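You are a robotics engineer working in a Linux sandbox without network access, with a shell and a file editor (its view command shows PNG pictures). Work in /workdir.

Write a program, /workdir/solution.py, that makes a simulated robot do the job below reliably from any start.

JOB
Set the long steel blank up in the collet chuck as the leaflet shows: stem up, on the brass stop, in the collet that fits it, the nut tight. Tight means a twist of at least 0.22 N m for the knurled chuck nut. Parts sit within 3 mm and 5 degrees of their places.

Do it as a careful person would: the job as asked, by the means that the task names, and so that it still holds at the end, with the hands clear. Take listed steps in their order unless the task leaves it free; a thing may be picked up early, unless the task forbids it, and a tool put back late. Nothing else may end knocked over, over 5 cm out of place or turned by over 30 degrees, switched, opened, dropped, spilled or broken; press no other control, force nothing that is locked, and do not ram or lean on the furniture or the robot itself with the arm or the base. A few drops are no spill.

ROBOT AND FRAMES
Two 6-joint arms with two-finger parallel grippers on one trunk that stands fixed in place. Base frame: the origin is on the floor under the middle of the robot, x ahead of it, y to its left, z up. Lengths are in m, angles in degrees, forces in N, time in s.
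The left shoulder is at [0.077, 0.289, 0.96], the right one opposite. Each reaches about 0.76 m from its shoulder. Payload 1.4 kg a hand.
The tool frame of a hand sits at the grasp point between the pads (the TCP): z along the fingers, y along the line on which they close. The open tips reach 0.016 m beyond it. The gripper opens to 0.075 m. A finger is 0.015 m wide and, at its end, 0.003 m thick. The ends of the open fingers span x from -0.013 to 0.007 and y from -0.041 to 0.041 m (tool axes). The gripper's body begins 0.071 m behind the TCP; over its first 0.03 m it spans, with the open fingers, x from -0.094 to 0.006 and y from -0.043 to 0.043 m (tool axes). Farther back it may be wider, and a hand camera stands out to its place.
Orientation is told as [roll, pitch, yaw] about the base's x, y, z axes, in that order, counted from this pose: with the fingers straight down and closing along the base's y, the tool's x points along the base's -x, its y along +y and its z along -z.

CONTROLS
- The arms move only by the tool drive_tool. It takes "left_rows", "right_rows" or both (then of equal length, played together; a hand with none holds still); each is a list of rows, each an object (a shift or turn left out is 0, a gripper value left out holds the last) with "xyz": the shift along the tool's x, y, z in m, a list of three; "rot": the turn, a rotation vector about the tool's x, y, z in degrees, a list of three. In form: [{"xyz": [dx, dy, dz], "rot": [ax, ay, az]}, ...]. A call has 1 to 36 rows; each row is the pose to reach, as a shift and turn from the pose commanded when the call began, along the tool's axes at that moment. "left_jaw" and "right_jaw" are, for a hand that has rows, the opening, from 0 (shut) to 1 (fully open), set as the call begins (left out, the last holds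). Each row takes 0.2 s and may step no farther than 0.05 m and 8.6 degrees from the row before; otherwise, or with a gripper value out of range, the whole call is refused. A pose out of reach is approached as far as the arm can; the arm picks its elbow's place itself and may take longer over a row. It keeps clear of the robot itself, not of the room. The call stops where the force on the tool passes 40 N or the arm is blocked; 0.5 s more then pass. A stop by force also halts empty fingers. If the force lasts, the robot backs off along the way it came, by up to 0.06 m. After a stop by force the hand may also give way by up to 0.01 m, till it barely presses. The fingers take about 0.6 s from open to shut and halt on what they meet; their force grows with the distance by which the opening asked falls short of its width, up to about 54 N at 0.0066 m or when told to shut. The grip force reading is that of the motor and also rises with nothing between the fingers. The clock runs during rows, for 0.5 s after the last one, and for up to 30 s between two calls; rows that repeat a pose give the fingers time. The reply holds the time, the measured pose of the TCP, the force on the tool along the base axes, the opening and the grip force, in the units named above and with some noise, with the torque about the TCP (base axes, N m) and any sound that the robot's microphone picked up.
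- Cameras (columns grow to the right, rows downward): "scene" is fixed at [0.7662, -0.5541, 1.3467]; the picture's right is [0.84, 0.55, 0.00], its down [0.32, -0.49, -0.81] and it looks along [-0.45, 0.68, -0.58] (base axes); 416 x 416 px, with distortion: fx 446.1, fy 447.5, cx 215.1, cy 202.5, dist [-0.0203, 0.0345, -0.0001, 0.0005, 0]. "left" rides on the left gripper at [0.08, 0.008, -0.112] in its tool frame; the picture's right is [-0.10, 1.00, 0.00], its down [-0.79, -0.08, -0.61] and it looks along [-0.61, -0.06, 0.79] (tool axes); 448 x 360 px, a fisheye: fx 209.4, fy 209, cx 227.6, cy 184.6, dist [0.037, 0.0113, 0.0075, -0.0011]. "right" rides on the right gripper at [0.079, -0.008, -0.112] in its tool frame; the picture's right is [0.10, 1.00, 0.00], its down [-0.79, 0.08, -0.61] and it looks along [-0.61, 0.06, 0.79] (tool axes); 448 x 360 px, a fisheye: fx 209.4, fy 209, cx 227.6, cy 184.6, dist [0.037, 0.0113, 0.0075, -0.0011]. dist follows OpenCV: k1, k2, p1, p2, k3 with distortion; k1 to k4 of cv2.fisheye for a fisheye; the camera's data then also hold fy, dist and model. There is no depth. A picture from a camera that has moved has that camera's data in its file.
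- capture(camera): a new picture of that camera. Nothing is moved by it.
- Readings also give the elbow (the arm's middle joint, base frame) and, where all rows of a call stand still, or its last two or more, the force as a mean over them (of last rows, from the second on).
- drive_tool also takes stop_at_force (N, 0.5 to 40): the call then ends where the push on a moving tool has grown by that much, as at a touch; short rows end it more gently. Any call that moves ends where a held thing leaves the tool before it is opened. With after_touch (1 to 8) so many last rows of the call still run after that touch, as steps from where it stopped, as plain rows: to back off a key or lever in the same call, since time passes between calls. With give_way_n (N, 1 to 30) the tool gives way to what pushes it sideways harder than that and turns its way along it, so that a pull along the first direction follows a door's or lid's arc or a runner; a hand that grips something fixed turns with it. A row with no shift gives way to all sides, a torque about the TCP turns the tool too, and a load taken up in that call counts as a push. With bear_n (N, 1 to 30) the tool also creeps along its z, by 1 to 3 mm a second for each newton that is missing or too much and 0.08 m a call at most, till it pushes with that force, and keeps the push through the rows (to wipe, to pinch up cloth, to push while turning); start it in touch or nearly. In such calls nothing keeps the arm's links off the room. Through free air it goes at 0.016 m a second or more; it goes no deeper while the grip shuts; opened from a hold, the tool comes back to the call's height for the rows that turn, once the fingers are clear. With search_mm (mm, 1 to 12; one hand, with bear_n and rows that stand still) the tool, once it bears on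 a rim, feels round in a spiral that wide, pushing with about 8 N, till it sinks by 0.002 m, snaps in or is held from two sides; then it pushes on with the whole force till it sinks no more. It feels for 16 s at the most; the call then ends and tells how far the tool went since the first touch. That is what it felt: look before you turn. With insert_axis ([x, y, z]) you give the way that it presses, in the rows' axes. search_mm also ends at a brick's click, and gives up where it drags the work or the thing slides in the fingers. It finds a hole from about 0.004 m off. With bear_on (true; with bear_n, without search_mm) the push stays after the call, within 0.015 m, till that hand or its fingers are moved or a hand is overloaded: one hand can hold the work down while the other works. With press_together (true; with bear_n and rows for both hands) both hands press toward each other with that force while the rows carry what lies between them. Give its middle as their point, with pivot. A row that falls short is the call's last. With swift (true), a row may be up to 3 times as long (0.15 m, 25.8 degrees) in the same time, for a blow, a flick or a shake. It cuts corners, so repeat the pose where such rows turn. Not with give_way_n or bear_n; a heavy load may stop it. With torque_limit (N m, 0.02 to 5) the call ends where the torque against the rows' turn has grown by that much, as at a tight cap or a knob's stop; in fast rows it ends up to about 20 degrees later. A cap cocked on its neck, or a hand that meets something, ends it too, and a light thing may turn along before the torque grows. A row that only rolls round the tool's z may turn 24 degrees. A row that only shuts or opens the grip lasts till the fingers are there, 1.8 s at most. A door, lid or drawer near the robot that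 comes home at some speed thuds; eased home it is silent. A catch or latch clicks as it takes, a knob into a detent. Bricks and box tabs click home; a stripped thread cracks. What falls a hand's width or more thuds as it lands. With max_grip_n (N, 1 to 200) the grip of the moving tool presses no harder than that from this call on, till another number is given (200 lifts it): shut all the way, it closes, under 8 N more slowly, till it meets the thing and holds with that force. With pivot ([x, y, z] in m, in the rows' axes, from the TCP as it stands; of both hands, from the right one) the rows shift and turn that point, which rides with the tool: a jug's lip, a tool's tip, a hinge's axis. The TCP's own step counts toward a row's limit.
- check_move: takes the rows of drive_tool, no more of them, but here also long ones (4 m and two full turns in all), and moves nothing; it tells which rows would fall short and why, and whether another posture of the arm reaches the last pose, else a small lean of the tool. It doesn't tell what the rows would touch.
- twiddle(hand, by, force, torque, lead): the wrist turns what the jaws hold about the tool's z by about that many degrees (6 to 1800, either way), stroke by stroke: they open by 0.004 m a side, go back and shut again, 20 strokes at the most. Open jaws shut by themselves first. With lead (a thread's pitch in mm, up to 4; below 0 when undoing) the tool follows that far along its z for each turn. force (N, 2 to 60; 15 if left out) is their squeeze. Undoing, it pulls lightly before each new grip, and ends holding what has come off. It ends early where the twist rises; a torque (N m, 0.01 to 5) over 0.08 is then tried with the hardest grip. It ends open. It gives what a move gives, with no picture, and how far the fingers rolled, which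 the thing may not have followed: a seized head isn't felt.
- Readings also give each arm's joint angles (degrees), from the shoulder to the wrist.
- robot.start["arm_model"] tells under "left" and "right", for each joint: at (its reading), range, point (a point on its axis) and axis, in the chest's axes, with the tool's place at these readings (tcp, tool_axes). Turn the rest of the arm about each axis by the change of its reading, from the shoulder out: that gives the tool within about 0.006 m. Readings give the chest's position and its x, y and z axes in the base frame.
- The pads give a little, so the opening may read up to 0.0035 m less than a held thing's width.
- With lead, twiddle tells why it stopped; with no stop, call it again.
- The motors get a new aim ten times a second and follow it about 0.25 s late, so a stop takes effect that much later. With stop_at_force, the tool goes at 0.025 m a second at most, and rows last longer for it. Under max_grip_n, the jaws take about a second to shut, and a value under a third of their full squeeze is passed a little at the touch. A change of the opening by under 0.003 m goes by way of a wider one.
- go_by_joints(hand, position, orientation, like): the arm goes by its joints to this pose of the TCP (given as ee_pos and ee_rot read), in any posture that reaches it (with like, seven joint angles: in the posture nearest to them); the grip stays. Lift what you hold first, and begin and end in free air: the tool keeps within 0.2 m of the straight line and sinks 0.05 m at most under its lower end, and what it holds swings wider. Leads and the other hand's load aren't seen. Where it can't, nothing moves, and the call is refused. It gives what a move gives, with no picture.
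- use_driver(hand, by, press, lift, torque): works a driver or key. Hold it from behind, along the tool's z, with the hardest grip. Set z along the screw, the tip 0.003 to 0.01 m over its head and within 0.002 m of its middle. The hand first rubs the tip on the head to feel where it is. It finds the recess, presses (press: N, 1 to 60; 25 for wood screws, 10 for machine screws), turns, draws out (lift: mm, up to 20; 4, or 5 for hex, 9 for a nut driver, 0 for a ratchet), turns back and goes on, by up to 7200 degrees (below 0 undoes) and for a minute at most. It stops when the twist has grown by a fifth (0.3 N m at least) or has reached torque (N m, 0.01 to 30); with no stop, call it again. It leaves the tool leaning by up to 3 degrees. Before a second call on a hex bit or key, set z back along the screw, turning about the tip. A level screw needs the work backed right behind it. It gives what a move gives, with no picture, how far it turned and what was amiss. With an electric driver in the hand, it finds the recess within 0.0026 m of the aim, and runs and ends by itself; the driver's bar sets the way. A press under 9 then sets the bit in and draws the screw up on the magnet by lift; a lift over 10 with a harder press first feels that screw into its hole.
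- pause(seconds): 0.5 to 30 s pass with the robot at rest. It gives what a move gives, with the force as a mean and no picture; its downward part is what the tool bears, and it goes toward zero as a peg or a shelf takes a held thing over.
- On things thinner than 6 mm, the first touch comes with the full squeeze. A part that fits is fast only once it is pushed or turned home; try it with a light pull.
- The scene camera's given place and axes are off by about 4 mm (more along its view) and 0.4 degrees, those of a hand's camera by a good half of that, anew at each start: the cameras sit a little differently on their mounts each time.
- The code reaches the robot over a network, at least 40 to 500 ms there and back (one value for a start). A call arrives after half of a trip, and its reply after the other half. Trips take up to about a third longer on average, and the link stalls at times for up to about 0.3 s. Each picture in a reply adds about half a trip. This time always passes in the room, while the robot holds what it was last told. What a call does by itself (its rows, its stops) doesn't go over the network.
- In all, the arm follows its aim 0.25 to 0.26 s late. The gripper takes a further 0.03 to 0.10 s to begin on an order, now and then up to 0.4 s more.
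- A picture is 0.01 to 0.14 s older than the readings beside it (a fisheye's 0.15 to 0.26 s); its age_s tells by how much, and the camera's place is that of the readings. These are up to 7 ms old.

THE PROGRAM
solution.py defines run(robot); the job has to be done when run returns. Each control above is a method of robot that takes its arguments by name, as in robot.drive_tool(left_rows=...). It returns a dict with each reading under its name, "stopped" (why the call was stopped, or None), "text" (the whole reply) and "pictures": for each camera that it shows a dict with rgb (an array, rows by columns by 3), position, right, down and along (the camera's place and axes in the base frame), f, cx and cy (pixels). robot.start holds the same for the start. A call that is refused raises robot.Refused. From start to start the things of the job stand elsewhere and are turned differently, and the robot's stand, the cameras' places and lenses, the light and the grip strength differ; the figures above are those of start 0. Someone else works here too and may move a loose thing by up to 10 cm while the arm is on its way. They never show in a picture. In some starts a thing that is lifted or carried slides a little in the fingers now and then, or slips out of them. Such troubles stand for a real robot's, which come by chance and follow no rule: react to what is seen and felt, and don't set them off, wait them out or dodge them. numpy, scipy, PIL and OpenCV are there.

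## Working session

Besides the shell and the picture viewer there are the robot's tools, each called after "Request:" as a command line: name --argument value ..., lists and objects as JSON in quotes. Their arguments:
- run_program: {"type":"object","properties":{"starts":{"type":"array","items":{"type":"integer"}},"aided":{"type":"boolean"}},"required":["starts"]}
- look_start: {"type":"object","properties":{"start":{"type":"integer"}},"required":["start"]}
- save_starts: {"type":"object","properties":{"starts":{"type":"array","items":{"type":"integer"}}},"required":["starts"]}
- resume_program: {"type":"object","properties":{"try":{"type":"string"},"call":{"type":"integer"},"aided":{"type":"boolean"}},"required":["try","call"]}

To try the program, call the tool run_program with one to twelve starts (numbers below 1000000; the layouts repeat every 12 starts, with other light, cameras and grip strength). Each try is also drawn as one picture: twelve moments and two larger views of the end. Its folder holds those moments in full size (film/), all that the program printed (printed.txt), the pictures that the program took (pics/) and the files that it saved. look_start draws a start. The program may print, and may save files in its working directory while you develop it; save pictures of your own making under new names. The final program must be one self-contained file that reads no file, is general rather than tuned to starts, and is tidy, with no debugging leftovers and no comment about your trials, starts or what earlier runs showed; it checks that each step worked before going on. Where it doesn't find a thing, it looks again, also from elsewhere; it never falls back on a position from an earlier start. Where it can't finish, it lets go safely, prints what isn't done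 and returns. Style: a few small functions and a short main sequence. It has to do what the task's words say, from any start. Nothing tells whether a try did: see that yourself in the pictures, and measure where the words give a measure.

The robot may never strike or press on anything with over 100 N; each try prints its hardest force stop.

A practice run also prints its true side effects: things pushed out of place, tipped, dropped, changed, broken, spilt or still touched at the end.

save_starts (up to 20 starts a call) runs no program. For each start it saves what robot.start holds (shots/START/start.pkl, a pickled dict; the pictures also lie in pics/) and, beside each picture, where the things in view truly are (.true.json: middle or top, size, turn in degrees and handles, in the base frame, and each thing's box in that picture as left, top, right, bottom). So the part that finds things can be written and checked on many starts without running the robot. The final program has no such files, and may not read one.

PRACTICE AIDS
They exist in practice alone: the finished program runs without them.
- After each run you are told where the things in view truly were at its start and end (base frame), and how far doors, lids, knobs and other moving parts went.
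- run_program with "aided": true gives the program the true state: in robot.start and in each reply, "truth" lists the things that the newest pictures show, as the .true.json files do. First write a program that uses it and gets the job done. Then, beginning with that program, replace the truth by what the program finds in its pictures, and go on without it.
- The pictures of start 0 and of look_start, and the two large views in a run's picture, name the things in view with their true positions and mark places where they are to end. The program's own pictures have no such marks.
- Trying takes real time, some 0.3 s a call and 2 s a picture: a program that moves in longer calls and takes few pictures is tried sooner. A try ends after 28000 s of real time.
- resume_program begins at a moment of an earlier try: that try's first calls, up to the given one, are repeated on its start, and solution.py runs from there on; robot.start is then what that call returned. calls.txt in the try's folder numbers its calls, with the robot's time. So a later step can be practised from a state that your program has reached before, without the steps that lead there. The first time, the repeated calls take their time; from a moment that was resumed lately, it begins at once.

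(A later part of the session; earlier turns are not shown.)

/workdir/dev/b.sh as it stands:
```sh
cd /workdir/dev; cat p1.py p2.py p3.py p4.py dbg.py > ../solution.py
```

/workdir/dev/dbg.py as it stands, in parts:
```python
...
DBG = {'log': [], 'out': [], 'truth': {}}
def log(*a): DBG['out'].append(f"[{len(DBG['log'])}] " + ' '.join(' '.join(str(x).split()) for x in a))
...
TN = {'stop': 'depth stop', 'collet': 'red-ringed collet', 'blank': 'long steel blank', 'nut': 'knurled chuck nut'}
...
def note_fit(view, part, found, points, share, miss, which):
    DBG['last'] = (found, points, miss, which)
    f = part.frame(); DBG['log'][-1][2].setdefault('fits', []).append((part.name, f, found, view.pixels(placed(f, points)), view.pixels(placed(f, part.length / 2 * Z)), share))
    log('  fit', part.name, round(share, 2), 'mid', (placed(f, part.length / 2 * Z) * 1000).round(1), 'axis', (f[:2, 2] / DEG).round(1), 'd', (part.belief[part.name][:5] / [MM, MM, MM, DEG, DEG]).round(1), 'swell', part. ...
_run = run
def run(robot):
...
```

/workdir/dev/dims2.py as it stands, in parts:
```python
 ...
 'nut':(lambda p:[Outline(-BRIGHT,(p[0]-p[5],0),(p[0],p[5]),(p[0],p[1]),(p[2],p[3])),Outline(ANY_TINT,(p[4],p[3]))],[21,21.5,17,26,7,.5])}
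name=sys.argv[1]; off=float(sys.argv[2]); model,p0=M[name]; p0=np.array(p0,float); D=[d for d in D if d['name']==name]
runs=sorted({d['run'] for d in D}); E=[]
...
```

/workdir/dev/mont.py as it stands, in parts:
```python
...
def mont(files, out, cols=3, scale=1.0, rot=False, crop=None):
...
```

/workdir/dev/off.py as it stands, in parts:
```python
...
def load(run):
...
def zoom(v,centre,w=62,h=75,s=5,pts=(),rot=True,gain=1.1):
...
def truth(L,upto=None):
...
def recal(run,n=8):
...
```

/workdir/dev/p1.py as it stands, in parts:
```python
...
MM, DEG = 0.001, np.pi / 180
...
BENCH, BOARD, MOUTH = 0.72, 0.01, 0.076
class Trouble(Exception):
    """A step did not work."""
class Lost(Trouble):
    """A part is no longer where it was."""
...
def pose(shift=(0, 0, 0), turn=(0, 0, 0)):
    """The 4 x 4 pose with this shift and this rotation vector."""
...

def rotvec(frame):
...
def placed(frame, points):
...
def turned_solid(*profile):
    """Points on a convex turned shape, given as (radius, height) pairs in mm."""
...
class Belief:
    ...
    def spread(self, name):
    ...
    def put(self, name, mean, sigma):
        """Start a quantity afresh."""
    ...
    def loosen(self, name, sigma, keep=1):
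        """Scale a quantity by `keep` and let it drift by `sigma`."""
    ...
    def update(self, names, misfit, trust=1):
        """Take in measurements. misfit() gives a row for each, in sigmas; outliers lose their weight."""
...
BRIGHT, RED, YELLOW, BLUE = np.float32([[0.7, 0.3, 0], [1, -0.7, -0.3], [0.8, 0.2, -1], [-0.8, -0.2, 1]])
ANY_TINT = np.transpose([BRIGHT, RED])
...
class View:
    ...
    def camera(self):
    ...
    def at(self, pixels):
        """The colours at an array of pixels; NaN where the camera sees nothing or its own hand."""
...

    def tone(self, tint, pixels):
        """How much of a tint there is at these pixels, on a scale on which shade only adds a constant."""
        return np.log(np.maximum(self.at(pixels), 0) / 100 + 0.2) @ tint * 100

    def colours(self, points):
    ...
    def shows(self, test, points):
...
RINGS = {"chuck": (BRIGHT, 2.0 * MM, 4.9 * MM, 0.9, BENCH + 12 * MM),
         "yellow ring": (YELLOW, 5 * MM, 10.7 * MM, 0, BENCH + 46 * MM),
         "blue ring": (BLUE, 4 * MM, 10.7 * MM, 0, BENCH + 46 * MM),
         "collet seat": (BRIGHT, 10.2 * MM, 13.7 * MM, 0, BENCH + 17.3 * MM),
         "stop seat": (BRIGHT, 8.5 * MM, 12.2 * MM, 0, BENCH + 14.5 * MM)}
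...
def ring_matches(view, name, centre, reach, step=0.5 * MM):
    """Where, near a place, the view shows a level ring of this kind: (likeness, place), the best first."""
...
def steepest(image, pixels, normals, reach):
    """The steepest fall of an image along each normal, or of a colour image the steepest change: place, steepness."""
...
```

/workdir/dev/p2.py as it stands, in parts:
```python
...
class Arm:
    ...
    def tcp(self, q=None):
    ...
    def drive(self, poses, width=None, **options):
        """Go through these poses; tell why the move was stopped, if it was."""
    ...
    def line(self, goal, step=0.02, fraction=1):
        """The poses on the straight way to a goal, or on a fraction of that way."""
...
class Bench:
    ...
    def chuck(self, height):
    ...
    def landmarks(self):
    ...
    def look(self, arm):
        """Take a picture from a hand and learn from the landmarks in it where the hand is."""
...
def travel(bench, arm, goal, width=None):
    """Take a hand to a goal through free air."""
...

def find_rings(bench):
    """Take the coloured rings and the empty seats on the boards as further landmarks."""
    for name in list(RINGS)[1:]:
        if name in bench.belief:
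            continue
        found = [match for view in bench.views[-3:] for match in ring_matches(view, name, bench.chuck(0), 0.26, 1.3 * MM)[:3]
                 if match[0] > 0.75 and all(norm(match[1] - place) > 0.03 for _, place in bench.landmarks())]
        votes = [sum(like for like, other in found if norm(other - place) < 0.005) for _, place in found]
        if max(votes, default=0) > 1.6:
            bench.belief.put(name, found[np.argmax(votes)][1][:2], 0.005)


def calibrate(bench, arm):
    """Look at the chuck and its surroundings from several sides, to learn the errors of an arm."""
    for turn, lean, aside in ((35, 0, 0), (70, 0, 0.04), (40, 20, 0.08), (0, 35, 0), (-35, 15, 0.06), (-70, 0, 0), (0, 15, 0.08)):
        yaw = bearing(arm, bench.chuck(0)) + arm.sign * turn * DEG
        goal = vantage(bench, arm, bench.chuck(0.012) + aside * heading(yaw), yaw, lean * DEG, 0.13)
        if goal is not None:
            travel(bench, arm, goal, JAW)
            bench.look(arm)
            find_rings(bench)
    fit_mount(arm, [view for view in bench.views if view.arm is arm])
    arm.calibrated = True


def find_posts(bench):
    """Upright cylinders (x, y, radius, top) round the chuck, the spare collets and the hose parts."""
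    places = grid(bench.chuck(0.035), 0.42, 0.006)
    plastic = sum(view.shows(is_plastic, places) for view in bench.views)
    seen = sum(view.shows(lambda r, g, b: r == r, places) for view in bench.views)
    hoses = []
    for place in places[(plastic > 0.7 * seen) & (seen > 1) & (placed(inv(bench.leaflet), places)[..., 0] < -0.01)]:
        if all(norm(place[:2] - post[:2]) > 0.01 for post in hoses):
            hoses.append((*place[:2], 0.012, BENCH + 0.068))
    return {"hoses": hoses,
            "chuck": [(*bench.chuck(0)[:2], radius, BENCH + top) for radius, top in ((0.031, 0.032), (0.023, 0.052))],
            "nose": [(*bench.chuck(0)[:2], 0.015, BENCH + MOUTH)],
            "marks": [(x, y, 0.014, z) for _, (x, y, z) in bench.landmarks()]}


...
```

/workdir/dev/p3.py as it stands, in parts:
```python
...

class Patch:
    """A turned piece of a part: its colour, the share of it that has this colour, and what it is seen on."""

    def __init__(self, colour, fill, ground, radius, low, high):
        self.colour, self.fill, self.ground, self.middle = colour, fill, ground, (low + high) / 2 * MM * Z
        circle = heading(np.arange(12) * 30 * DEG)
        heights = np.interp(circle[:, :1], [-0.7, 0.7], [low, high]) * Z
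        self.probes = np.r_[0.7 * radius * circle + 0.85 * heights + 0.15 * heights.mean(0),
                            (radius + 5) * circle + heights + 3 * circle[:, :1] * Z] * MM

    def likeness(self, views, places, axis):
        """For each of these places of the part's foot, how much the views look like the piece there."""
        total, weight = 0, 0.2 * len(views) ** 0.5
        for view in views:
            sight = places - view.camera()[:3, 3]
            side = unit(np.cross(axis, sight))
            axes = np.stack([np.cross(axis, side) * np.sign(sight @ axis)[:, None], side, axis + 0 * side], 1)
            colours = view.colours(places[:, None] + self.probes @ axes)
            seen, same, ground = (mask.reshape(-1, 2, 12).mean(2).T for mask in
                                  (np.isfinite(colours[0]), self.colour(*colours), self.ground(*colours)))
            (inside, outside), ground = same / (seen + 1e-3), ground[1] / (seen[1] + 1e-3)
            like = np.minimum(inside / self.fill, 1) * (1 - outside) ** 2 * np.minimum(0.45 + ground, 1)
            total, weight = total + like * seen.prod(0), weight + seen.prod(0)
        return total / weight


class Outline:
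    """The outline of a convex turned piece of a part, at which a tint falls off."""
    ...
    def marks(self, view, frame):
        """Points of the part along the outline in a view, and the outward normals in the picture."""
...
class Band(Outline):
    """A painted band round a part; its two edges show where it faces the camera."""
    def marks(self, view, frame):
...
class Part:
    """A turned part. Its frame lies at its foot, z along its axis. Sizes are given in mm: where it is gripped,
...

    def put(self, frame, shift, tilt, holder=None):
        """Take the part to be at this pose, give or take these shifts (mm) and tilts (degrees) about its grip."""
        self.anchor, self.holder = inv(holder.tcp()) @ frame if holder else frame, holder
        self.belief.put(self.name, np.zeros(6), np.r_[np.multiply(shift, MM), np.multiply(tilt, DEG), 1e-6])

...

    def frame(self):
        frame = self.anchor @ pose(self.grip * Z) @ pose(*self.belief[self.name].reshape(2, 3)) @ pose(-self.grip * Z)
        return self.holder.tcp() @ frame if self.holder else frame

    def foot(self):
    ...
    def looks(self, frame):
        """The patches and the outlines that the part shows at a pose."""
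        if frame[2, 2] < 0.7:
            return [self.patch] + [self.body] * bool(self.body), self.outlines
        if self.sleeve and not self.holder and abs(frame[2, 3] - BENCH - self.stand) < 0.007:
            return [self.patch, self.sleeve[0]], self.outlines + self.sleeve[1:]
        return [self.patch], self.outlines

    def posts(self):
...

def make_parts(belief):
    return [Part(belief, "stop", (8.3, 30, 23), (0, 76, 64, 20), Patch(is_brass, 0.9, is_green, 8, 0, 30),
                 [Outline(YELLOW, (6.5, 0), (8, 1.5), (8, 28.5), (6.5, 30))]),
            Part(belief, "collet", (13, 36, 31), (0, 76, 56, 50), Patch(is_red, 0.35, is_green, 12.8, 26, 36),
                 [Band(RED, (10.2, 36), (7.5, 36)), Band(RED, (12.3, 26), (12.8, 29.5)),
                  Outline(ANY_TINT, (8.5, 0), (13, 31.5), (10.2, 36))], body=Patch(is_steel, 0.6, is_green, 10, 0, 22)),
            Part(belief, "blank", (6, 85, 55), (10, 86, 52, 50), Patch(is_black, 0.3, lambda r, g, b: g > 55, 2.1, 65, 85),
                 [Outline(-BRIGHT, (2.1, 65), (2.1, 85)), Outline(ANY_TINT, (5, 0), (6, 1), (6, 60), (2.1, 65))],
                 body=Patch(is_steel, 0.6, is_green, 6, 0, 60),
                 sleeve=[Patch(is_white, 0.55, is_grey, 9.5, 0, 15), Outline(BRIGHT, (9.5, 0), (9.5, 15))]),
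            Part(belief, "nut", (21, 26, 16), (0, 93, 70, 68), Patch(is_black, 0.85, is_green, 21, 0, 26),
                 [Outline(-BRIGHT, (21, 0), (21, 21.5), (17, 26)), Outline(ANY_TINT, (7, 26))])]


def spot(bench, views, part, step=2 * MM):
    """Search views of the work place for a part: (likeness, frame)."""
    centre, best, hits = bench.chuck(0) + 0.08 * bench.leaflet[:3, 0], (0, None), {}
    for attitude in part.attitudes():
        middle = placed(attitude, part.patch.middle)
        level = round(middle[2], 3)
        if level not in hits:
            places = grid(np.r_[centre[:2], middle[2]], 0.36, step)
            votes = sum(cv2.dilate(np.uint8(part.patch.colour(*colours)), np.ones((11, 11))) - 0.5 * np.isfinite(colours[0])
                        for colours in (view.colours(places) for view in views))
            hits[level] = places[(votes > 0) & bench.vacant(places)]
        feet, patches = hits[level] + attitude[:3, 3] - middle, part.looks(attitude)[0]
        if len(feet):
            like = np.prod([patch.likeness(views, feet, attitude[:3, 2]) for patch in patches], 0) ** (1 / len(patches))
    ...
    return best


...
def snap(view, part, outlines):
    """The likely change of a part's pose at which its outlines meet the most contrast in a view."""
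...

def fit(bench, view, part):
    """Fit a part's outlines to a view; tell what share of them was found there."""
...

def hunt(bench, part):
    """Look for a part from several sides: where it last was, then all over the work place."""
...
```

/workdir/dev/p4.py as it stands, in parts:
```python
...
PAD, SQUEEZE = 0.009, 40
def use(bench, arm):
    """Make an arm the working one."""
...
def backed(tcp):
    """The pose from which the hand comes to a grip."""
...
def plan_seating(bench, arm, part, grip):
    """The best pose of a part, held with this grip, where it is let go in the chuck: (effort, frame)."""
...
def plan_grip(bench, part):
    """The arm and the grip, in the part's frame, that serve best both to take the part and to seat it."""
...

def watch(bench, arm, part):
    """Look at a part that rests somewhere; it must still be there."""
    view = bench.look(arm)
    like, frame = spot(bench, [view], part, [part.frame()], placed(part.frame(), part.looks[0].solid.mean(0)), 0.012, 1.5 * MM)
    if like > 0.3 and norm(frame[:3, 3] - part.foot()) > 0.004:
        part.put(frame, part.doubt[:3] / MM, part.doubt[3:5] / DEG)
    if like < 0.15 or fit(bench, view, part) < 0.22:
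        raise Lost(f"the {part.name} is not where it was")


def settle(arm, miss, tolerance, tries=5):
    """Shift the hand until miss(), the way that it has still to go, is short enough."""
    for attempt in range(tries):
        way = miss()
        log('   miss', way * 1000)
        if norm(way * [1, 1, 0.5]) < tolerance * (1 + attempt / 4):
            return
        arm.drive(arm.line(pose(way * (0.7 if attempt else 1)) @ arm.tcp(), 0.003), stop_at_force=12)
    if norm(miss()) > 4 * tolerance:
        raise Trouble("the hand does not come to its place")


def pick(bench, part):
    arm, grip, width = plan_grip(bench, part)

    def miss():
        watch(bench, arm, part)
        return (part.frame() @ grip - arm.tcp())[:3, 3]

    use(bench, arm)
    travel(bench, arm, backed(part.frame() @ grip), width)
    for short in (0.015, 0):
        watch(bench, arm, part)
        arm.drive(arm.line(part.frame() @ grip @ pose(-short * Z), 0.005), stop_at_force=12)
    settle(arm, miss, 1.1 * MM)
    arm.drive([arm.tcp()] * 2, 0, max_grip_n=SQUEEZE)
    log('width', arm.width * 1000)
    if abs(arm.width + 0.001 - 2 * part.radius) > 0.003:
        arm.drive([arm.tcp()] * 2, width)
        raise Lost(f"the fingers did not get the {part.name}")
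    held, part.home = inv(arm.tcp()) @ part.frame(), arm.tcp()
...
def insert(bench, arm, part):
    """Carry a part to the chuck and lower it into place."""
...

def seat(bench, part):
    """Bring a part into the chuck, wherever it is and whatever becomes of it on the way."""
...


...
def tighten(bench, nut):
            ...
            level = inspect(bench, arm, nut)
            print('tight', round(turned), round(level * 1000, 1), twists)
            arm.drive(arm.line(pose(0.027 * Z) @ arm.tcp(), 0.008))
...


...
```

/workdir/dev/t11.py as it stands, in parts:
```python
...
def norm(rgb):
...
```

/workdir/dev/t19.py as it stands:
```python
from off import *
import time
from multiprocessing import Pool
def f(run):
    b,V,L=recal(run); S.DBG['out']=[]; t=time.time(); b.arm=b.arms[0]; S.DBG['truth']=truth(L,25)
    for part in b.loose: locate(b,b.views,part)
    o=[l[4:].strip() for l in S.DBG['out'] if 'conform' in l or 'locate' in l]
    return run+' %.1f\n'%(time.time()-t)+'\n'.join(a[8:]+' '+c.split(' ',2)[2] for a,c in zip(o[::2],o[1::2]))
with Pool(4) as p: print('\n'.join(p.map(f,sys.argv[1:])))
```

```bash
cd /workdir && export OMP_NUM_THREADS=1 OPENBLAS_NUM_THREADS=1; sed -i "s/D=\[d for d in D if d\['name'\]==name\]/D=[d for d in D if d['name']==name and not (d['run'][9:]=='0' and d['i']>37) and not (d['run'][9:]=='8' and name=='blank' and d['i']>56)]/" dev/dims2.py; for n in blank stop collet nut; do python dev/dims2.py $n 2; done; python - <<'E'
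import sys; sys.path.insert(0,'dev')
from off import *
b,V,L=load('016_start8'); T=truth(L,30)
print([(n,t['size']) for n,t in T.items()])
v=[v for v in V if v.i==109][0]; w=[v for v in V if v.i==121][0]
mont([zoom(v,v.r['fits'][-1][4],30,70,7,gain=1.4),zoom(w,w.r['fits'][-1][4],30,70,7,gain=1.4)],'v/m.png',2)
E
```

```text
blank 2.0 16 [ 2.1  67.28 84.3   5.79 62.61 10.78 15.91  2.04] +- [0.11 0.18 0.21 0.09 0.27 0.13 0.2  0.18] 
   swell [-0.05  0.    0.04] [0.1  0.06 0.11] mad [0.4  0.31 0.34] drift [0.37 0.47] [-0.08 -0.06]
stop 2.0 18 [ 7.61  0.34 29.    1.2 ] +- [0.12 1.03 0.74 0.71] 
   swell [-0.04] [0.16] mad [0.25] drift [0.11 0.09] [-0.01  0.  ]
collet 2.0 33 [ 9.87  7.91 35.68 12.3  26.01 29.12  8.14 12.53 28.44] +- [0.06 0.07 0.12 0.14 0.25 0.24 0.11 0.08 0.29] 
   swell [0.58 0.41 0.33] [0.14 0.08 0.13] mad [0.23 0.23 0.39] drift [0.36 0.36] [ 0.03 -0.06]
nut 2.0 19 [20.89 19.74 16.45 24.99  7.08  0.11] +- [0.17 0.49 0.36 0.42 0.18 0.56] 
   swell [-0.03  0.01] [0.08 0.12] mad [0.23 0.24] drift [0.2  0.26] [ 0.08 -0.04]
[('depth stop', [0.017, 0.017, 0.03]), ('red-ringed collet', [0.026, 0.026, 0.036]), ('long steel blank', [0.012, 0.012, 0.085]), ('knurled chuck nut', [0.042, 0.042, 0.026]), ('chuck parts board', [0.072, 0.19, 0.025]), ('yellow-ringed collet', [0.026, 0.026, 0.036]), ('round nozzle', [0.02, 0.02, 0.032]), ('blue-ringed collet', [0.026, 0.026, 0.036]), ('collet board', [0.072, 0.19, 0.018]), ('coolant valve fitting', [0.022, 0.032, 0.054]), ('two-way branch', [0.055, 0.02, 0.045]), ('hose board', [0.132, 0.15, 0.021]), ('short hose piece', [0.02, 0.02, 0.043]), ('collet chuck leaflet', [0.42, 0.121, 0.295])]
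```

View /workdir/v/m.png

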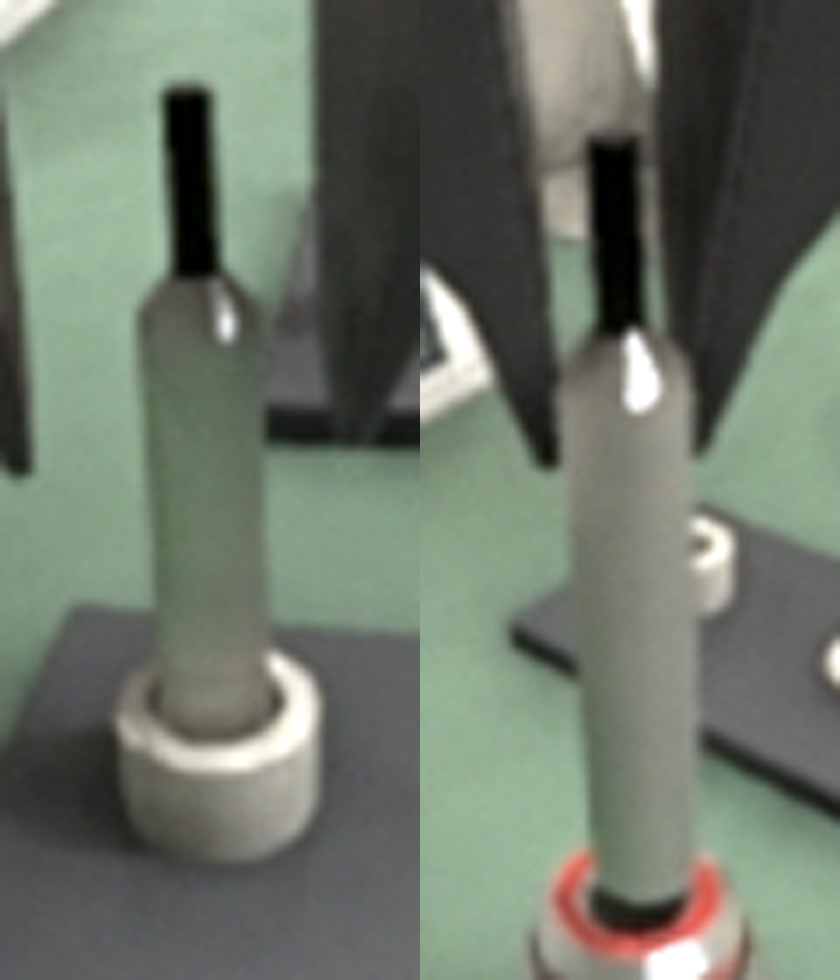

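```bash
cd /workdir && export OMP_NUM_THREADS=1 OPENBLAS_NUM_THREADS=1; cat > dev/ed.py <<'E'
def ed(f,*pairs):
    f='/workdir/dev/'+f; p=open(f).read()
    for a,b in zip(pairs[::2],pairs[1::2]):
        assert p.count(a)==1,(p.count(a),a[:70]); p=p.replace(a,b)
    open(f,'w').write(p)
def sec(f,a,b,new):
    f='/workdir/dev/'+f; p=open(f).read(); i=p.index(a); j=p.index(b,i+1) if b else len(p)
    open(f,'w').write(p[:i]+new+p[j:])
E
cd dev; python - <<'E'
from ed import *
ed('p1.py','''    def tone(self, tint, pixels):
        """How much of a tint there is at these pixels, on a scale on which shade only adds a constant."""
        return np.log(np.maximum(self.at(pixels), 0) / 100 + 0.2) @ tint * 100
''','''    def tone(self, tint, pixels, floor=20):
        """How much of a tint there is at these pixels; with a low floor, shade only adds a constant."""
        return np.log((np.maximum(self.at(pixels), 0) + floor) / (80 + floor)) @ tint * (80 + floor)
''')
sec('p3.py','def make_parts','def spot','''def make_parts(belief):
    return [Part(belief, "stop", (8.3, 30, 23), (0, 76, 64, 20), Patch(is_brass, 0.9, is_green, 8, 0, 30),
                 [Outline(YELLOW, (6.8, 0), (7.8, 1), (7.8, 28.5), (6.4, 29.8))]),
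            Part(belief, "collet", (13, 36, 30), (0, 76, 56, 50), Patch(is_red, 0.35, is_green, 12.8, 26, 36),
                 [Band(RED, (10.25, 35.8), (7.55, 35.8)), Band(RED, (12.3, 25.7), (12.8, 29.5)),
                  Outline(ANY_TINT, (8.35, 0), (12.8, 29), (10.1, 35.8))], body=Patch(is_steel, 0.6, is_green, 10, 0, 22)),
            Part(belief, "blank", (6, 85, 55), (10, 86, 52, 50), Patch(is_black, 0.3, lambda r, g, b: g > 55, 2.1, 66, 85),
                 [Outline(-BRIGHT, (2.1, 67.3), (2.1, 84.4)), Outline(ANY_TINT, (5, 0), (5.8, 1), (5.8, 62.6), (2.1, 67.3))],
                 body=Patch(is_steel, 0.6, is_green, 6, 0, 60),
                 sleeve=[Patch(is_white, 0.55, is_grey, 10.5, 0, 15), Outline(BRIGHT, (10.8, 2), (10.8, 15.9))]),
            Part(belief, "nut", (21, 26, 15), (0, 93, 70, 68), Patch(is_black, 0.85, is_green, 21, 0, 24),
                 [Outline(-BRIGHT, (20.9, 0), (20.9, 20), (16.5, 25.3)), Outline(ANY_TINT, (7.1, 25.3))])]


''')
sec('p3.py','    def put(self, frame','    def frame(','''    def put(self, frame, doubt, holder=None):
        """Take the part to be at this pose, within these margins."""
        self.anchor, self.holder = inv(holder.tcp()) @ frame if holder else frame, holder
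        self.belief.put(self.name, np.zeros(6), doubt)

    def conform(self, sigma):
        """If the part is where it was put, within these margins, hold it to that; tell whether it is."""
        off = self.belief[self.name]
        doubt = self.belief.spread(self.name) + np.diag(sigma ** 2 + margins(0.7, 0.7, 0.7, 1.5, 1.5) ** 2)
        log('  conform', self.name, round(off @ inv(doubt) @ off, 1), (off[:5] / [MM, MM, MM, DEG, DEG]).round(1))
        if off @ inv(doubt) @ off > 16:
            return False
        self.belief.update([self.name], lambda: (self.belief[self.name] / sigma)[:, None] / 10, trust=10)
        return True

    def rests_flat(self):
        return self.conform(margins(1, 99, 99, 99, 1) if self.frame()[2, 2] < 0.7 else margins(99, 99, 0.8, 0.5, 0.5))

''')
ed('p3.py','class Patch:','''def margins(x, y, z, roll, pitch):
    """How far a part may be shifted (mm) and tilted (degrees) about the place where it is gripped."""
    return np.array([x * MM, y * MM, z * MM, roll * DEG, pitch * DEG, 1e-6])


LOOSE = margins(4, 4, 4, 8, 8)


class Patch:''',"self.outlines + self.sleeve[1:]","self.outlines + self.sleeve[1:] * (not self.fallen)")
sec('p3.py','def fit(','def hunt','''def fit(view, part):
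    """Fit a part's outlines to a view; tell whether enough of them was found there."""
    belief, outlines = part.belief, part.looks(part.frame())[1]
    belief.put("swell", np.zeros(3), 0.35)
    belief.loosen(part.name, margins(0.5, 0.5, 0.5, 0.1, 0.1))
    prior = belief.mean.copy(), belief.cov
    belief.mean[belief.slots[part.name]] += snap(view, part, outlines)
    for reach in (2.5, 2):
        rows = []
        for n, outline in enumerate(outlines):
            points, normals = outline.marks(view, part.frame())
            pixels = view.pixels(placed(part.frame(), points))
            found, steep = steepest(lambda at: view.tone(outline.tint, at, 200), pixels, normals, reach)
            rows.append(np.c_[points, normals, found, np.full(len(found), n), steep][np.isfinite(view.at(pixels)[:, 0])])
        rows = np.concatenate(rows)
        points, normals, found, which, _ = np.split(rows[rows[:, -1] > 5], [3, 5, 7, 8], axis=1)
        belief.mean, belief.cov = prior[0].copy(), prior[1]
        if len(points) < 12:
            return False

        def misfit():
            miss = (view.pixels(placed(part.frame(), points)) - found) * normals
            return (miss.sum(1, keepdims=True) + belief["swell"][which.astype(int)]) / 0.3

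        belief.update([part.name, "swell"], misfit, trust=0.3)
    share = (abs(misfit()) < 2.5).sum() / len(rows)
    note_fit(view, part, found, points, share, misfit(), which)
    if share < 0.4:
        belief.mean, belief.cov = prior
    return share >= 0.4


def locate(bench, views, part, least=0.45):
    """Search the whole work place for a part; tell whether it was found."""
    like, frame = spot(bench, views, part)
    if like < least:
        return False
    part.put(frame, LOOSE)
    fits = [fit(view, part) for view in sorted(views, key=lambda view: norm((view.camera() - frame)[:3, 3]))]
    part.belief.loosen(part.name, margins(3, 3, 1, 0.3, 0.3) if part.rests_flat() and not part.fallen else LOOSE)
    log('locate', part.name, np.int32(fits))
    return any(fits)


''')
sec('p4.py','def watch','def seat(','''def watch(bench, arm, part):
    """Look at a part that rests somewhere; it must still be there."""
    view = bench.look(arm)
    found = fit(view, part)
    like = part.patch.likeness([view], part.foot()[None], part.frame()[:3, 2])[0]
    log('  like', round(like, 2))
    if not found or like < 0.1:
        raise Lost(f"the {part.name} is not where it was")
    part.rests_flat()


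def settle(arm, miss, tolerance):
    """Shift the hand until miss(), the way that it has still to go, is short; tell whether it came there untouched."""
    for attempt in range(6):
        way = miss()
        log('   miss', way * 1000)
        if norm(way / tolerance) < MM * (1 + attempt / 3):
            return True
        if arm.drive(arm.line(pose(way * (0.7 if attempt else 1)) @ arm.tcp(), 0.003), stop_at_force=9):
            break
    return False


def pick(bench, part):
    def miss():
        watch(bench, arm, part)
        return (part.frame() @ grip - arm.tcp())[:3, 3]

    for _ in range(3):
        (arm, grip, width), planned = plan_grip(bench, part), part.frame()
        use(bench, arm)
        travel(bench, arm, backed(planned @ grip), width)
        watch(bench, arm, part)
        if norm(rotvec(inv(planned) @ part.frame())) < 5 * DEG:
            break
    arm.drive(arm.line(part.frame() @ grip @ pose(-0.015 * Z), 0.005), stop_at_force=9)
    watch(bench, arm, part)
    arm.drive(arm.line(part.frame() @ grip, 0.005), stop_at_force=9)
    if settle(arm, miss, (1.3, 1.3, 2)):
        arm.drive([arm.tcp()] * 2, 0, max_grip_n=SQUEEZE)
    log('width', arm.width * 1000)
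    if abs(arm.width + 0.001 - 2 * part.radius) > 0.003:
        arm.drive([arm.tcp()] * 2 + arm.line(backed(arm.tcp()), 0.008), width)
        raise Lost(f"the fingers did not get the {part.name}")
    held = inv(arm.tcp()) @ part.frame()
    held = pose(placed(held, part.grip * Z) * [1, 0, 1], np.arctan2(held[0, 2], held[2, 2]) * Y) @ pose(-part.grip * Z)
    part.put(arm.tcp() @ held, IN_HAND, arm)
    arm.held = part
    arm.drive(arm.line(pose(0.025 * Z) @ arm.tcp(), 0.005))
    return arm


# ---------------------------------------------------------------- seating a part

IN_HAND, SLID = margins(0.6, 0.2, 0.8, 0.3, 0.8), margins(2, 0.2, 4, 0.3, 5)


def track(bench, arm, part):
    """Look how a part sits in the fingers."""
    view = bench.look(arm)
    bench.belief.put(part.name, np.zeros(6), SLID)
    fit(view, part)
    if not part.conform(IN_HAND):
        log('SLID')
        part.put(part.frame(), IN_HAND, arm)
    note_held(bench, part)


def insert(bench, arm, part):
    """Carry a part to the chuck and lower it into place."""
    def miss():
        track(bench, arm, part)
        return bench.chuck(part.rim + 0.006) - part.foot()

    def lower(height):
        goal = pose((height - part.drop) * Z) @ frame @ inv(part.frame()) @ arm.tcp()
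        return not arm.drive(arm.line(goal, 0.004), stop_at_force=7)

    top = max(post[3] for post in bench.posts["nose"]) - BENCH
    for attempt in range(3):
        grip = inv(part.frame()) @ arm.tcp()
        frame = plan_seating(bench, arm, part, grip)[1]
        travel(bench, arm, pose((top + 0.02 - part.drop) * Z) @ frame @ grip)
        track(bench, arm, part)
        frame[:3, 3] = bench.chuck(part.drop)
        if lower(part.rim + 0.006) and settle(arm, miss, (0.6, 0.6, 4) if part.name in ("blank", "nut") else (1, 1, 4)):
            stopped = arm.drive(arm.line(pose(bench.chuck(part.drop - 0.001) - part.foot()) @ arm.tcp(), 0.003), stop_at_force=7)
            log('insert', bool(stopped), (part.foot() - bench.chuck(0)) * 1000, arm.force)
            if part.foot()[2] < BENCH + part.drop + 0.005:
                return
    raise Trouble(f"the {part.name} does not go in")


def inspect(bench, arm, part):
    """Look at a part in the chuck; tell how high its foot is there."""
    view = bench.look(arm)
    part.put(pose(bench.chuck(part.seat)), margins(0.1, 0.1, 4, 2, 2))
    fit(view, part)
    return part.foot()[2] - BENCH


''')
ed('dbg.py','_run = run','''def note_held(bench, part):
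    t = DBG['truth'].get(TN[part.name]); c = DBG['truth'].get('collet board')
    if not t: return
    ch = placed(pose(c['centre'], c['yaw'] * DEG * Z), [0.160, -0.054, 0]); f = part.frame()
    e = placed(f, part.length / 2 * Z) - bench.chuck(0) - (t['centre'] - np.r_[ch[:2], BENCH])
    log('  held', part.name, 'err', (e * 1000).round(1), 'tilt', round(np.degrees(np.arccos(f[2, 2])), 1), t['tilt'], 'foot', ((part.foot() - bench.chuck(0)) * 1000).round(1))
_run = run''',"'axis', (f[:2, 2] / DEG).round(1), 'd'","'d'")
ed('p4.py',"print('tight', round(turned), round(level * 1000, 1), twists)","print('tight', round(turned), round(level * 1000, 1), np.array(twists))")
E
cd ..; sed -i 's/Pool(4)/Pool(2)/' dev/t19.py; sh dev/b.sh; python dev/t19.py 016_start{0,1,2,3,4,5,6,7,8,9,10,11}
```

```text
016_start0 3.6
stop 1.6 [-2.8 1.6 1.8 -1.2 -1.7] [1 1 1 0 1 1 1 1]
collet 0.1 [-0.5 -1.7 0.2 -0.5 0. ] [1 0 1 1 1 1 0 1]
blank 2.6 [-0.3 0.8 -2.6 -0.5 0.3] [1 1 1 0 1 1 1 0]
nut 0.5 [ 2.9 -2.2 0. -0.8 -1. ] [1 1 1 1 1 1 1 1]
016_start1 3.7
stop 1.1 [-1.2 -1.6 0.1 0.4 -2.3] [1 0 0 1 1 1 1 1]
collet 2.4 [-14.1 -2.1 -0.5 -1.2 -2.2] [1 1 1 1 1 1 1 1]
blank 0.8 [-4.6 2.4 1.4 -0.6 -0.5] [1 1 0 1 0 1 1 0]
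nut 3.6 [ 0.8 -0.8 2.4 -0.4 -1.3] [1 1 1 1 1 1 1 1]
016_start2 3.5
stop 4.7 [-0.9 1.3 1.4 -3. -2.5] [1 1 1 1 1 1 1 1]
collet 1.1 [-14.4 3.7 1.1 -0.4 0.8] [1 1 1 1 1 1 1 1]
blank 0.4 [-5.6 1.3 -0. -1. 0. ] [1 1 1 0 1 1 0 0]
nut 2.8 [ 0.7 0.7 -2.3 -1. -0.4] [0 0 1 1 1 1 1 1]
016_start3 3.6
stop 0.3 [-0.7 -0.4 -1.3 -0.6 -1.6] [0 1 0 0 0 0 0 0]
collet 2.9 [ 0.4 0.1 -2.3 -0. -0.4] [1 0 1 0 1 1 1 1]
blank 0.2 [-2.3 2.6 -0.7 -0. 0.5] [1 1 1 0 1 0 1 0]
nut 0.6 [ 1.2 0.6 0.1 -0.6 -1.2] [1 1 1 1 1 1 1 0]
016_start4 3.6
stop 1.2 [ 0.5 -0.4 -1.5 -0.5 0.3] [1 1 1 1 1 1 1 1]
collet 2.3 [ 0.3 -0.7 -1.4 -0.7 1.4] [1 1 1 1 1 1 1 1]
blank 2.7 [-0.8 1.4 -2. 0.2 1.6] [1 1 1 1 1 0 0 1]
nut 95.2 [ -4. 0.2 5.9 -8.7 -12. ] [0 1 1 1 1 1 1 1]
016_start5 3.3
stop 3.9 [-0.5 1. 0.3 -2.6 -3. ] [1 1 1 1 1 1 1 0]
collet 4.6 [-0.9 1.1 -2.6 -1.2 -0.6] [0 0 1 1 1 1 1 1]
blank 1.3 [-2.4 1.7 -1.5 -1.2 -0.1] [1 1 1 0 1 0 1 0]
nut 3.8 [ 3.5 0.1 -2.2 -0.6 -1.8] [1 1 1 1 1 1 1 1]
016_start6 4.2
stop 1.7 [ 0.9 -0.1 -1.6 0.4 -1.4] [1 1 1 1 1 1 1 1]
collet 0.9 [-11.2 8.9 0.9 -0.3 0.9] [1 1 1 1 1 1 1 1]
blank 8.1 [-0.2 0. -3.7 -1. 1.6] [1 1 1 1 1 1 1 1]
nut 0.1 [-2.4 -1.2 -0. -0.5 0.3] [1 1 0 0 1 1 1 1]
016_start7 3.6
stop 0.7 [-1.3 0.1 0.5 -1. -0.9] [1 1 1 1 1 1 1 1]
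collet 1.9 [-1.3 -6.6 -1.8 -0.9 -0.6] [1 0 0 0 0 1 1 1]
blank 0.5 [-2.8 2.3 -1.1 -0.3 0.5] [1 1 1 0 1 0 1 0]
nut 0.2 [ 2.2 0.7 -0.5 -0.5 -0.3] [0 0 1 1 1 1 0 1]
016_start8 3.8
stop 2.0 [-0.2 -0.8 -2.2 -0.5 -0.1] [0 0 1 0 1 1 1 1]
collet 57.8 [ -2.3 -0.5 -4.3 -2.3 -13.3] [1 0 0 1 0 0 0 1]
blank 0.5 [-3.9 1.7 -0.3 -1. -0.1] [1 1 1 1 0 0 1 0]
nut 2.0 [ 4.5 0.7 -1.8 -0.9 -0.8] [0 0 1 1 1 1 1 1]
016_start9 3.6
stop 2.6 [-1.2 0.5 1.3 -0.9 -2.7] [1 1 1 1 1 1 1 1]
collet 3.1 [-14.3 -10.4 -2.2 -0.3 -0.6] [0 0 0 1 1 1 1 1]
blank 1.8 [-2.8 0.6 -0.9 -1.4 -1.3] [1 1 1 1 1 1 0 1]
nut 2.4 [0.2 0.1 2.5 0.5 1.9] [1 1 1 0 1 1 0 0]
016_start10 3.8
stop 2.7 [ 0.9 1.5 -2.8 -0.4 -1.1] [0 0 1 0 0 1 1 1]
collet 5.0 [ 3.3 3.2 -2.8 -1.9 0.1] [0 0 0 1 1 1 1 1]
blank 2.7 [-1.2 0.5 -1.9 -1.1 0.3] [1 1 1 1 1 1 0 1]
nut 2.9 [ 0.2 -0.4 2.9 -1.3 -0.1] [1 1 1 0 1 1 0 0]
016_start11 3.8
stop 0.5 [-0.2 -0.9 -0.4 -0.7 1. ] [1 1 1 1 1 1 1 1]
collet 5.1 [ 2.6 -0.8 -2.9 -0.9 -0.6] [1 1 1 1 1 1 1 0]
blank 6.1 [-0.3 0.8 -3.2 0.4 2. ] [1 1 1 1 1 0 1 1]
nut 4.8 [ 3.7 -2.5 -2.8 -0.7 0.8] [1 1 1 1 1 1 1 1]
```

```bash
cd /workdir && export OMP_NUM_THREADS=1 OPENBLAS_NUM_THREADS=1; cat > dev/t21.py <<'E'
from off import *
tiles=[]
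for run in sys.argv[2:]:
    b,V,L=recal(run); S.DBG['out']=[]; S.DBG['truth']=truth(L,25)
    part=[p for p in b.loose if p.name==sys.argv[1]][0]
    like,frame=spot(b,b.views,part); part.put(frame,LOOSE)
    for v in sorted(b.views, key=lambda view: norm((view.camera() - frame)[:3, 3])):
        S.DBG['last']=None; ok=fit(v,part); l=S.DBG['last']
        t=zoom(v,np.clip(v.pixels(placed(part.frame(),part.length/2*Z)),0,440),28,28,4,pts=[l[0],placed(part.frame(),l[1])] if l else [],gain=1.3); cv2.putText(t,str(ok),(2,14),0,.5,(0,255,255)); tiles.append(t)
    print(S.DBG['out'][0],part.foot()*1000,[(n,(p[:2]*1000).round()) for n,p in b.landmarks()[4:]])
mont(tiles,'v/m.png',8)
E
python dev/t21.py collet 016_start{1,9,8}
```

```text
[1] spot collet 0.5 [533.3 15.4 720. ] [0. 0. 1.] collet:[499. 24. 738.] tilt 0 yaw 103.0 [520.34  12.64 719.57] [('yellow ring', array([511.,  14.])), ('blue ring', array([383., 192.])), ('collet seat', array([343., 149.])), ('stop seat', array([580., -87.]))]
[1] spot collet 0.47 [416.3 141.4 720. ] [0. 0. 1.] collet:[395. 130. 738.] tilt 0 yaw 58.0 [402.23 130.88 717.75] [('yellow ring', array([397., 124.])), ('blue ring', array([371., 202.])), ('collet seat', array([330., 159.])), ('stop seat', array([554.,  -6.]))]
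[1] spot collet 0.9 [633.1 21. 720. ] [0. 0. 1.] collet:[634. 27. 738.] tilt 0 yaw -115.0 [637.69  19.31 716.58] [('blue ring', array([364., 195.])), ('collet seat', array([322., 151.])), ('stop seat', array([521., -63.]))]
```

View /workdir/v/m.png

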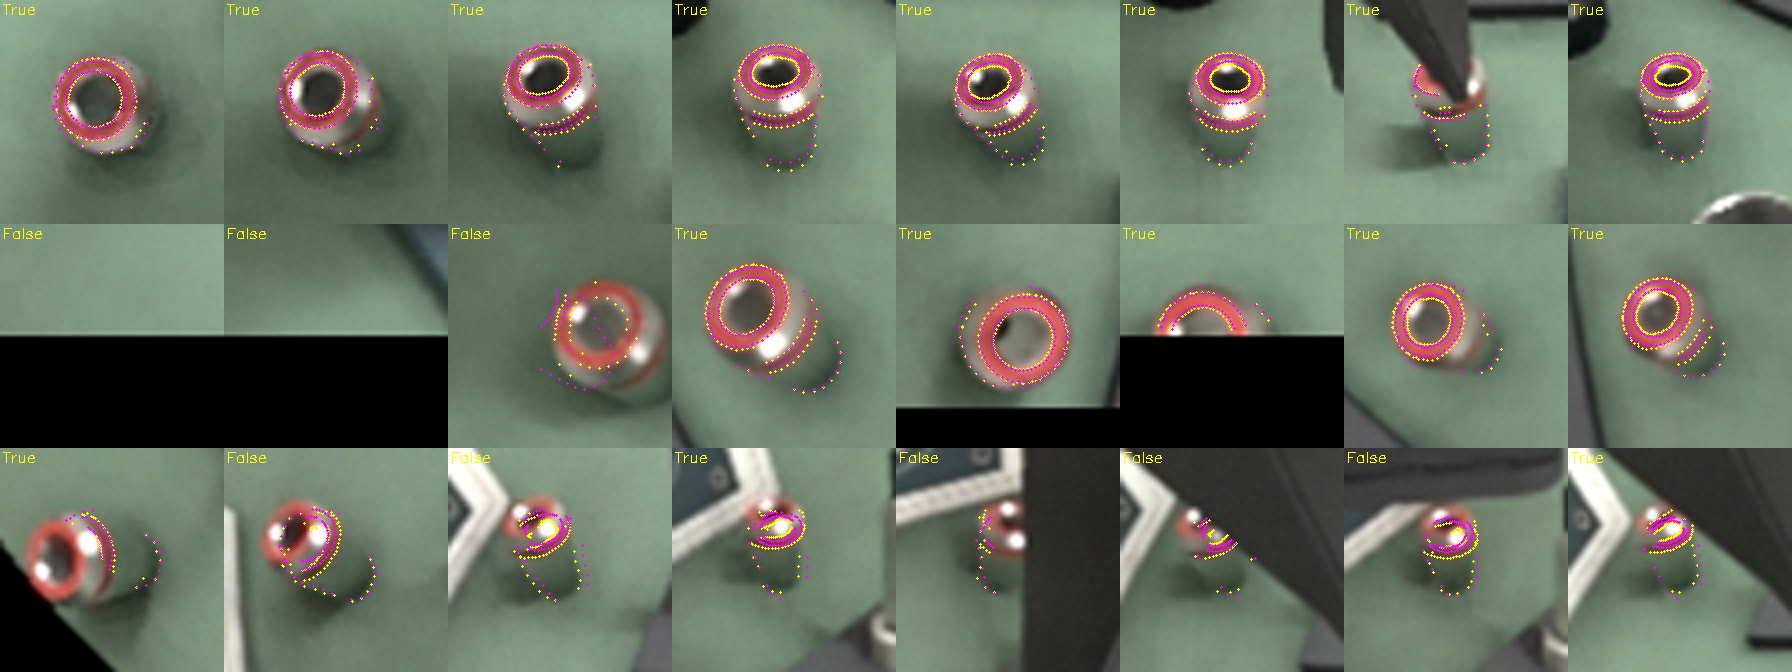

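```bash
cd /workdir/dev && export OMP_NUM_THREADS=1 OPENBLAS_NUM_THREADS=1; python - <<'E'
from ed import *
sec('p2.py','def find_rings','def calibrate','''def find_rings(bench):
    """Take the coloured rings and the empty seats on the grey boards as further landmarks."""
    def is_new(view, place):
        board = np.r_[place[:2], BENCH + BOARD] + turned_solid((24, 0))
        return view.shows(is_grey, board).mean() > 0.4 and all(norm(place - mark) > 0.03 for _, mark in bench.landmarks())

    for name in [name for name in list(RINGS)[1:] if name not in bench.belief]:
        found = [(like, place) for view in bench.views[-3:]
                 for like, place in ring_matches(view, name, bench.chuck(0), 0.26, 1.3 * MM)[:4] if like > 0.75 and is_new(view, place)]
        votes = [sum(like for like, other in found if norm(other - place) < 0.005) for _, place in found]
        if max(votes, default=0) > 1.6:
            bench.belief.put(name, found[np.argmax(votes)][1][:2], 0.005)


''')
ed('p3.py','''            rows.append(np.c_[points, normals, found, np.full(len(found), n), steep][np.isfinite(view.at(pixels)[:, 0])])
        rows = np.concatenate(rows)
        points, normals, found, which, _ = np.split(rows[rows[:, -1] > 5], [3, 5, 7, 8], axis=1)
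        belief.mean, belief.cov = prior[0].copy(), prior[1]
        if len(points) < 12:
''','''            rows.append(np.c_[points, normals, found, np.full(len(found), n)][steep > 5])
            in_sight += list(np.isfinite(view.at(pixels)[:, 0]))
        points, normals, found, which = np.split(np.concatenate(rows), [3, 5, 7], axis=1)
        belief.mean, belief.cov = prior[0].copy(), prior[1]
        if len(points) < 12 or np.mean(in_sight) < (0.3 if part.holder else 0.6):
''',"        rows = []\n","        rows, in_sight = [], []\n","sum() / len(rows)","sum() / sum(in_sight)")
ed('t19.py',"run+' %.1f\\n'%(time.time()-t)+'\\n'.join(a[8:]+' '+c.split(' ',2)[2] for a,c in zip(o[::2],o[1::2]))",
"run+' '+' '.join(l.split()[3] for l in S.DBG['out'] if 'spot' in l)+' | '+' '.join(a.split()[2] for a in o[::2])+' '+str([(n[0],*(placed(inv(pose(b.chuck(0),np.arctan2(b.leaflet[1,0],b.leaflet[0,0])*Z)),p)[:2]*1000).round().astype(int).tolist()) for n,p in b.landmarks()[4:]])")
E
cd ..; sh dev/b.sh; python dev/t19.py 016_start{0,1,2,3,4,5,6,7,8,9,10,11}
```

```text
016_start0 0.83 0.9 0.82 0.88 | 1.6 0.2 2.7 0.5 [('b', 121, 151), ('c', 62, 154), ('s', 55, -150)]
016_start1 0.89 0.93 0.66 0.92 | 1.4 1.9 0.3 1.4 [('b', 114, 156), ('c', 55, 156), ('s', 55, -179)]
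016_start2 0.93 0.93 0.7 0.9 | 4.2 0.8 16.4 3.2 [('b', 112, 158), ('c', 52, 157), ('s', 97, -170)]
016_start3 0.65 0.9 0.77 0.92 | 0.3 2.7 0.2 0.6 [('b', 102, 162), ('c', 46, 160), ('s', 69, -159)]
016_start4 0.88 0.93 0.79 0.83 | 1.2 2.3 3.0 93.8 [('y', -4, 160), ('b', 118, 156), ('c', 57, 157), ('s', 79, -140)]
016_start5 0.85 0.91 0.71 0.9 | 3.9 4.6 1.3 3.8 [('b', 116, 154), ('c', 55, 156), ('s', 47, -155)]
016_start6 0.93 0.93 0.8 0.79 | 1.0 1.3 7.6 0.2 [('y', -8, 160), ('b', 114, 159), ('c', 52, 159), ('s', 123, -126)]
016_start7 0.93 0.87 0.8 0.89 | 0.7 1.7 0.5 0.3 [('b', 111, 158), ('c', 50, 158), ('s', 76, -151)]
016_start8 0.9 0.9 0.72 0.9 | 2.0 8.4 0.5 2.0 [('b', 114, 157), ('c', 53, 157), ('s', 42, -135)]
016_start9 0.93 0.9 0.71 0.85 | 2.9 2.5 1.1 3.4 [('b', 116, 157), ('c', 55, 156), ('s', 98, -119)]
016_start10 0.88 0.8 0.8 0.87 | 2.7 4.2 2.7 2.7 [('b', 112, 158), ('c', 54, 156), ('s', 96, -106)]
016_start11 0.92 0.92 0.89 0.93 | 0.5 5.1 6.5 4.8 [('y', -9, 159), ('b', 111, 160), ('s', 111, -168)]
```

```bash
cd /workdir/dev && python - <<'E'
from ed import *
ed('p2.py','''    return {"hoses": hoses,''','''    marks = [(x, y, 0.014, z) for _, (x, y, z) in bench.landmarks()]
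    if "collet seat" in bench.belief and "blue ring" in bench.belief:
        marks.append((*2 * bench.belief["collet seat"] - bench.belief["blue ring"], 0.014, BENCH + 0.046))
    return {"hoses": hoses, "marks": marks,''',''',
            "marks": [(x, y, 0.014, z) for _, (x, y, z) in bench.landmarks()]}''','}')
E
cd ..; sh dev/b.sh; python -c "import solution"
```

```text
(no output)
```

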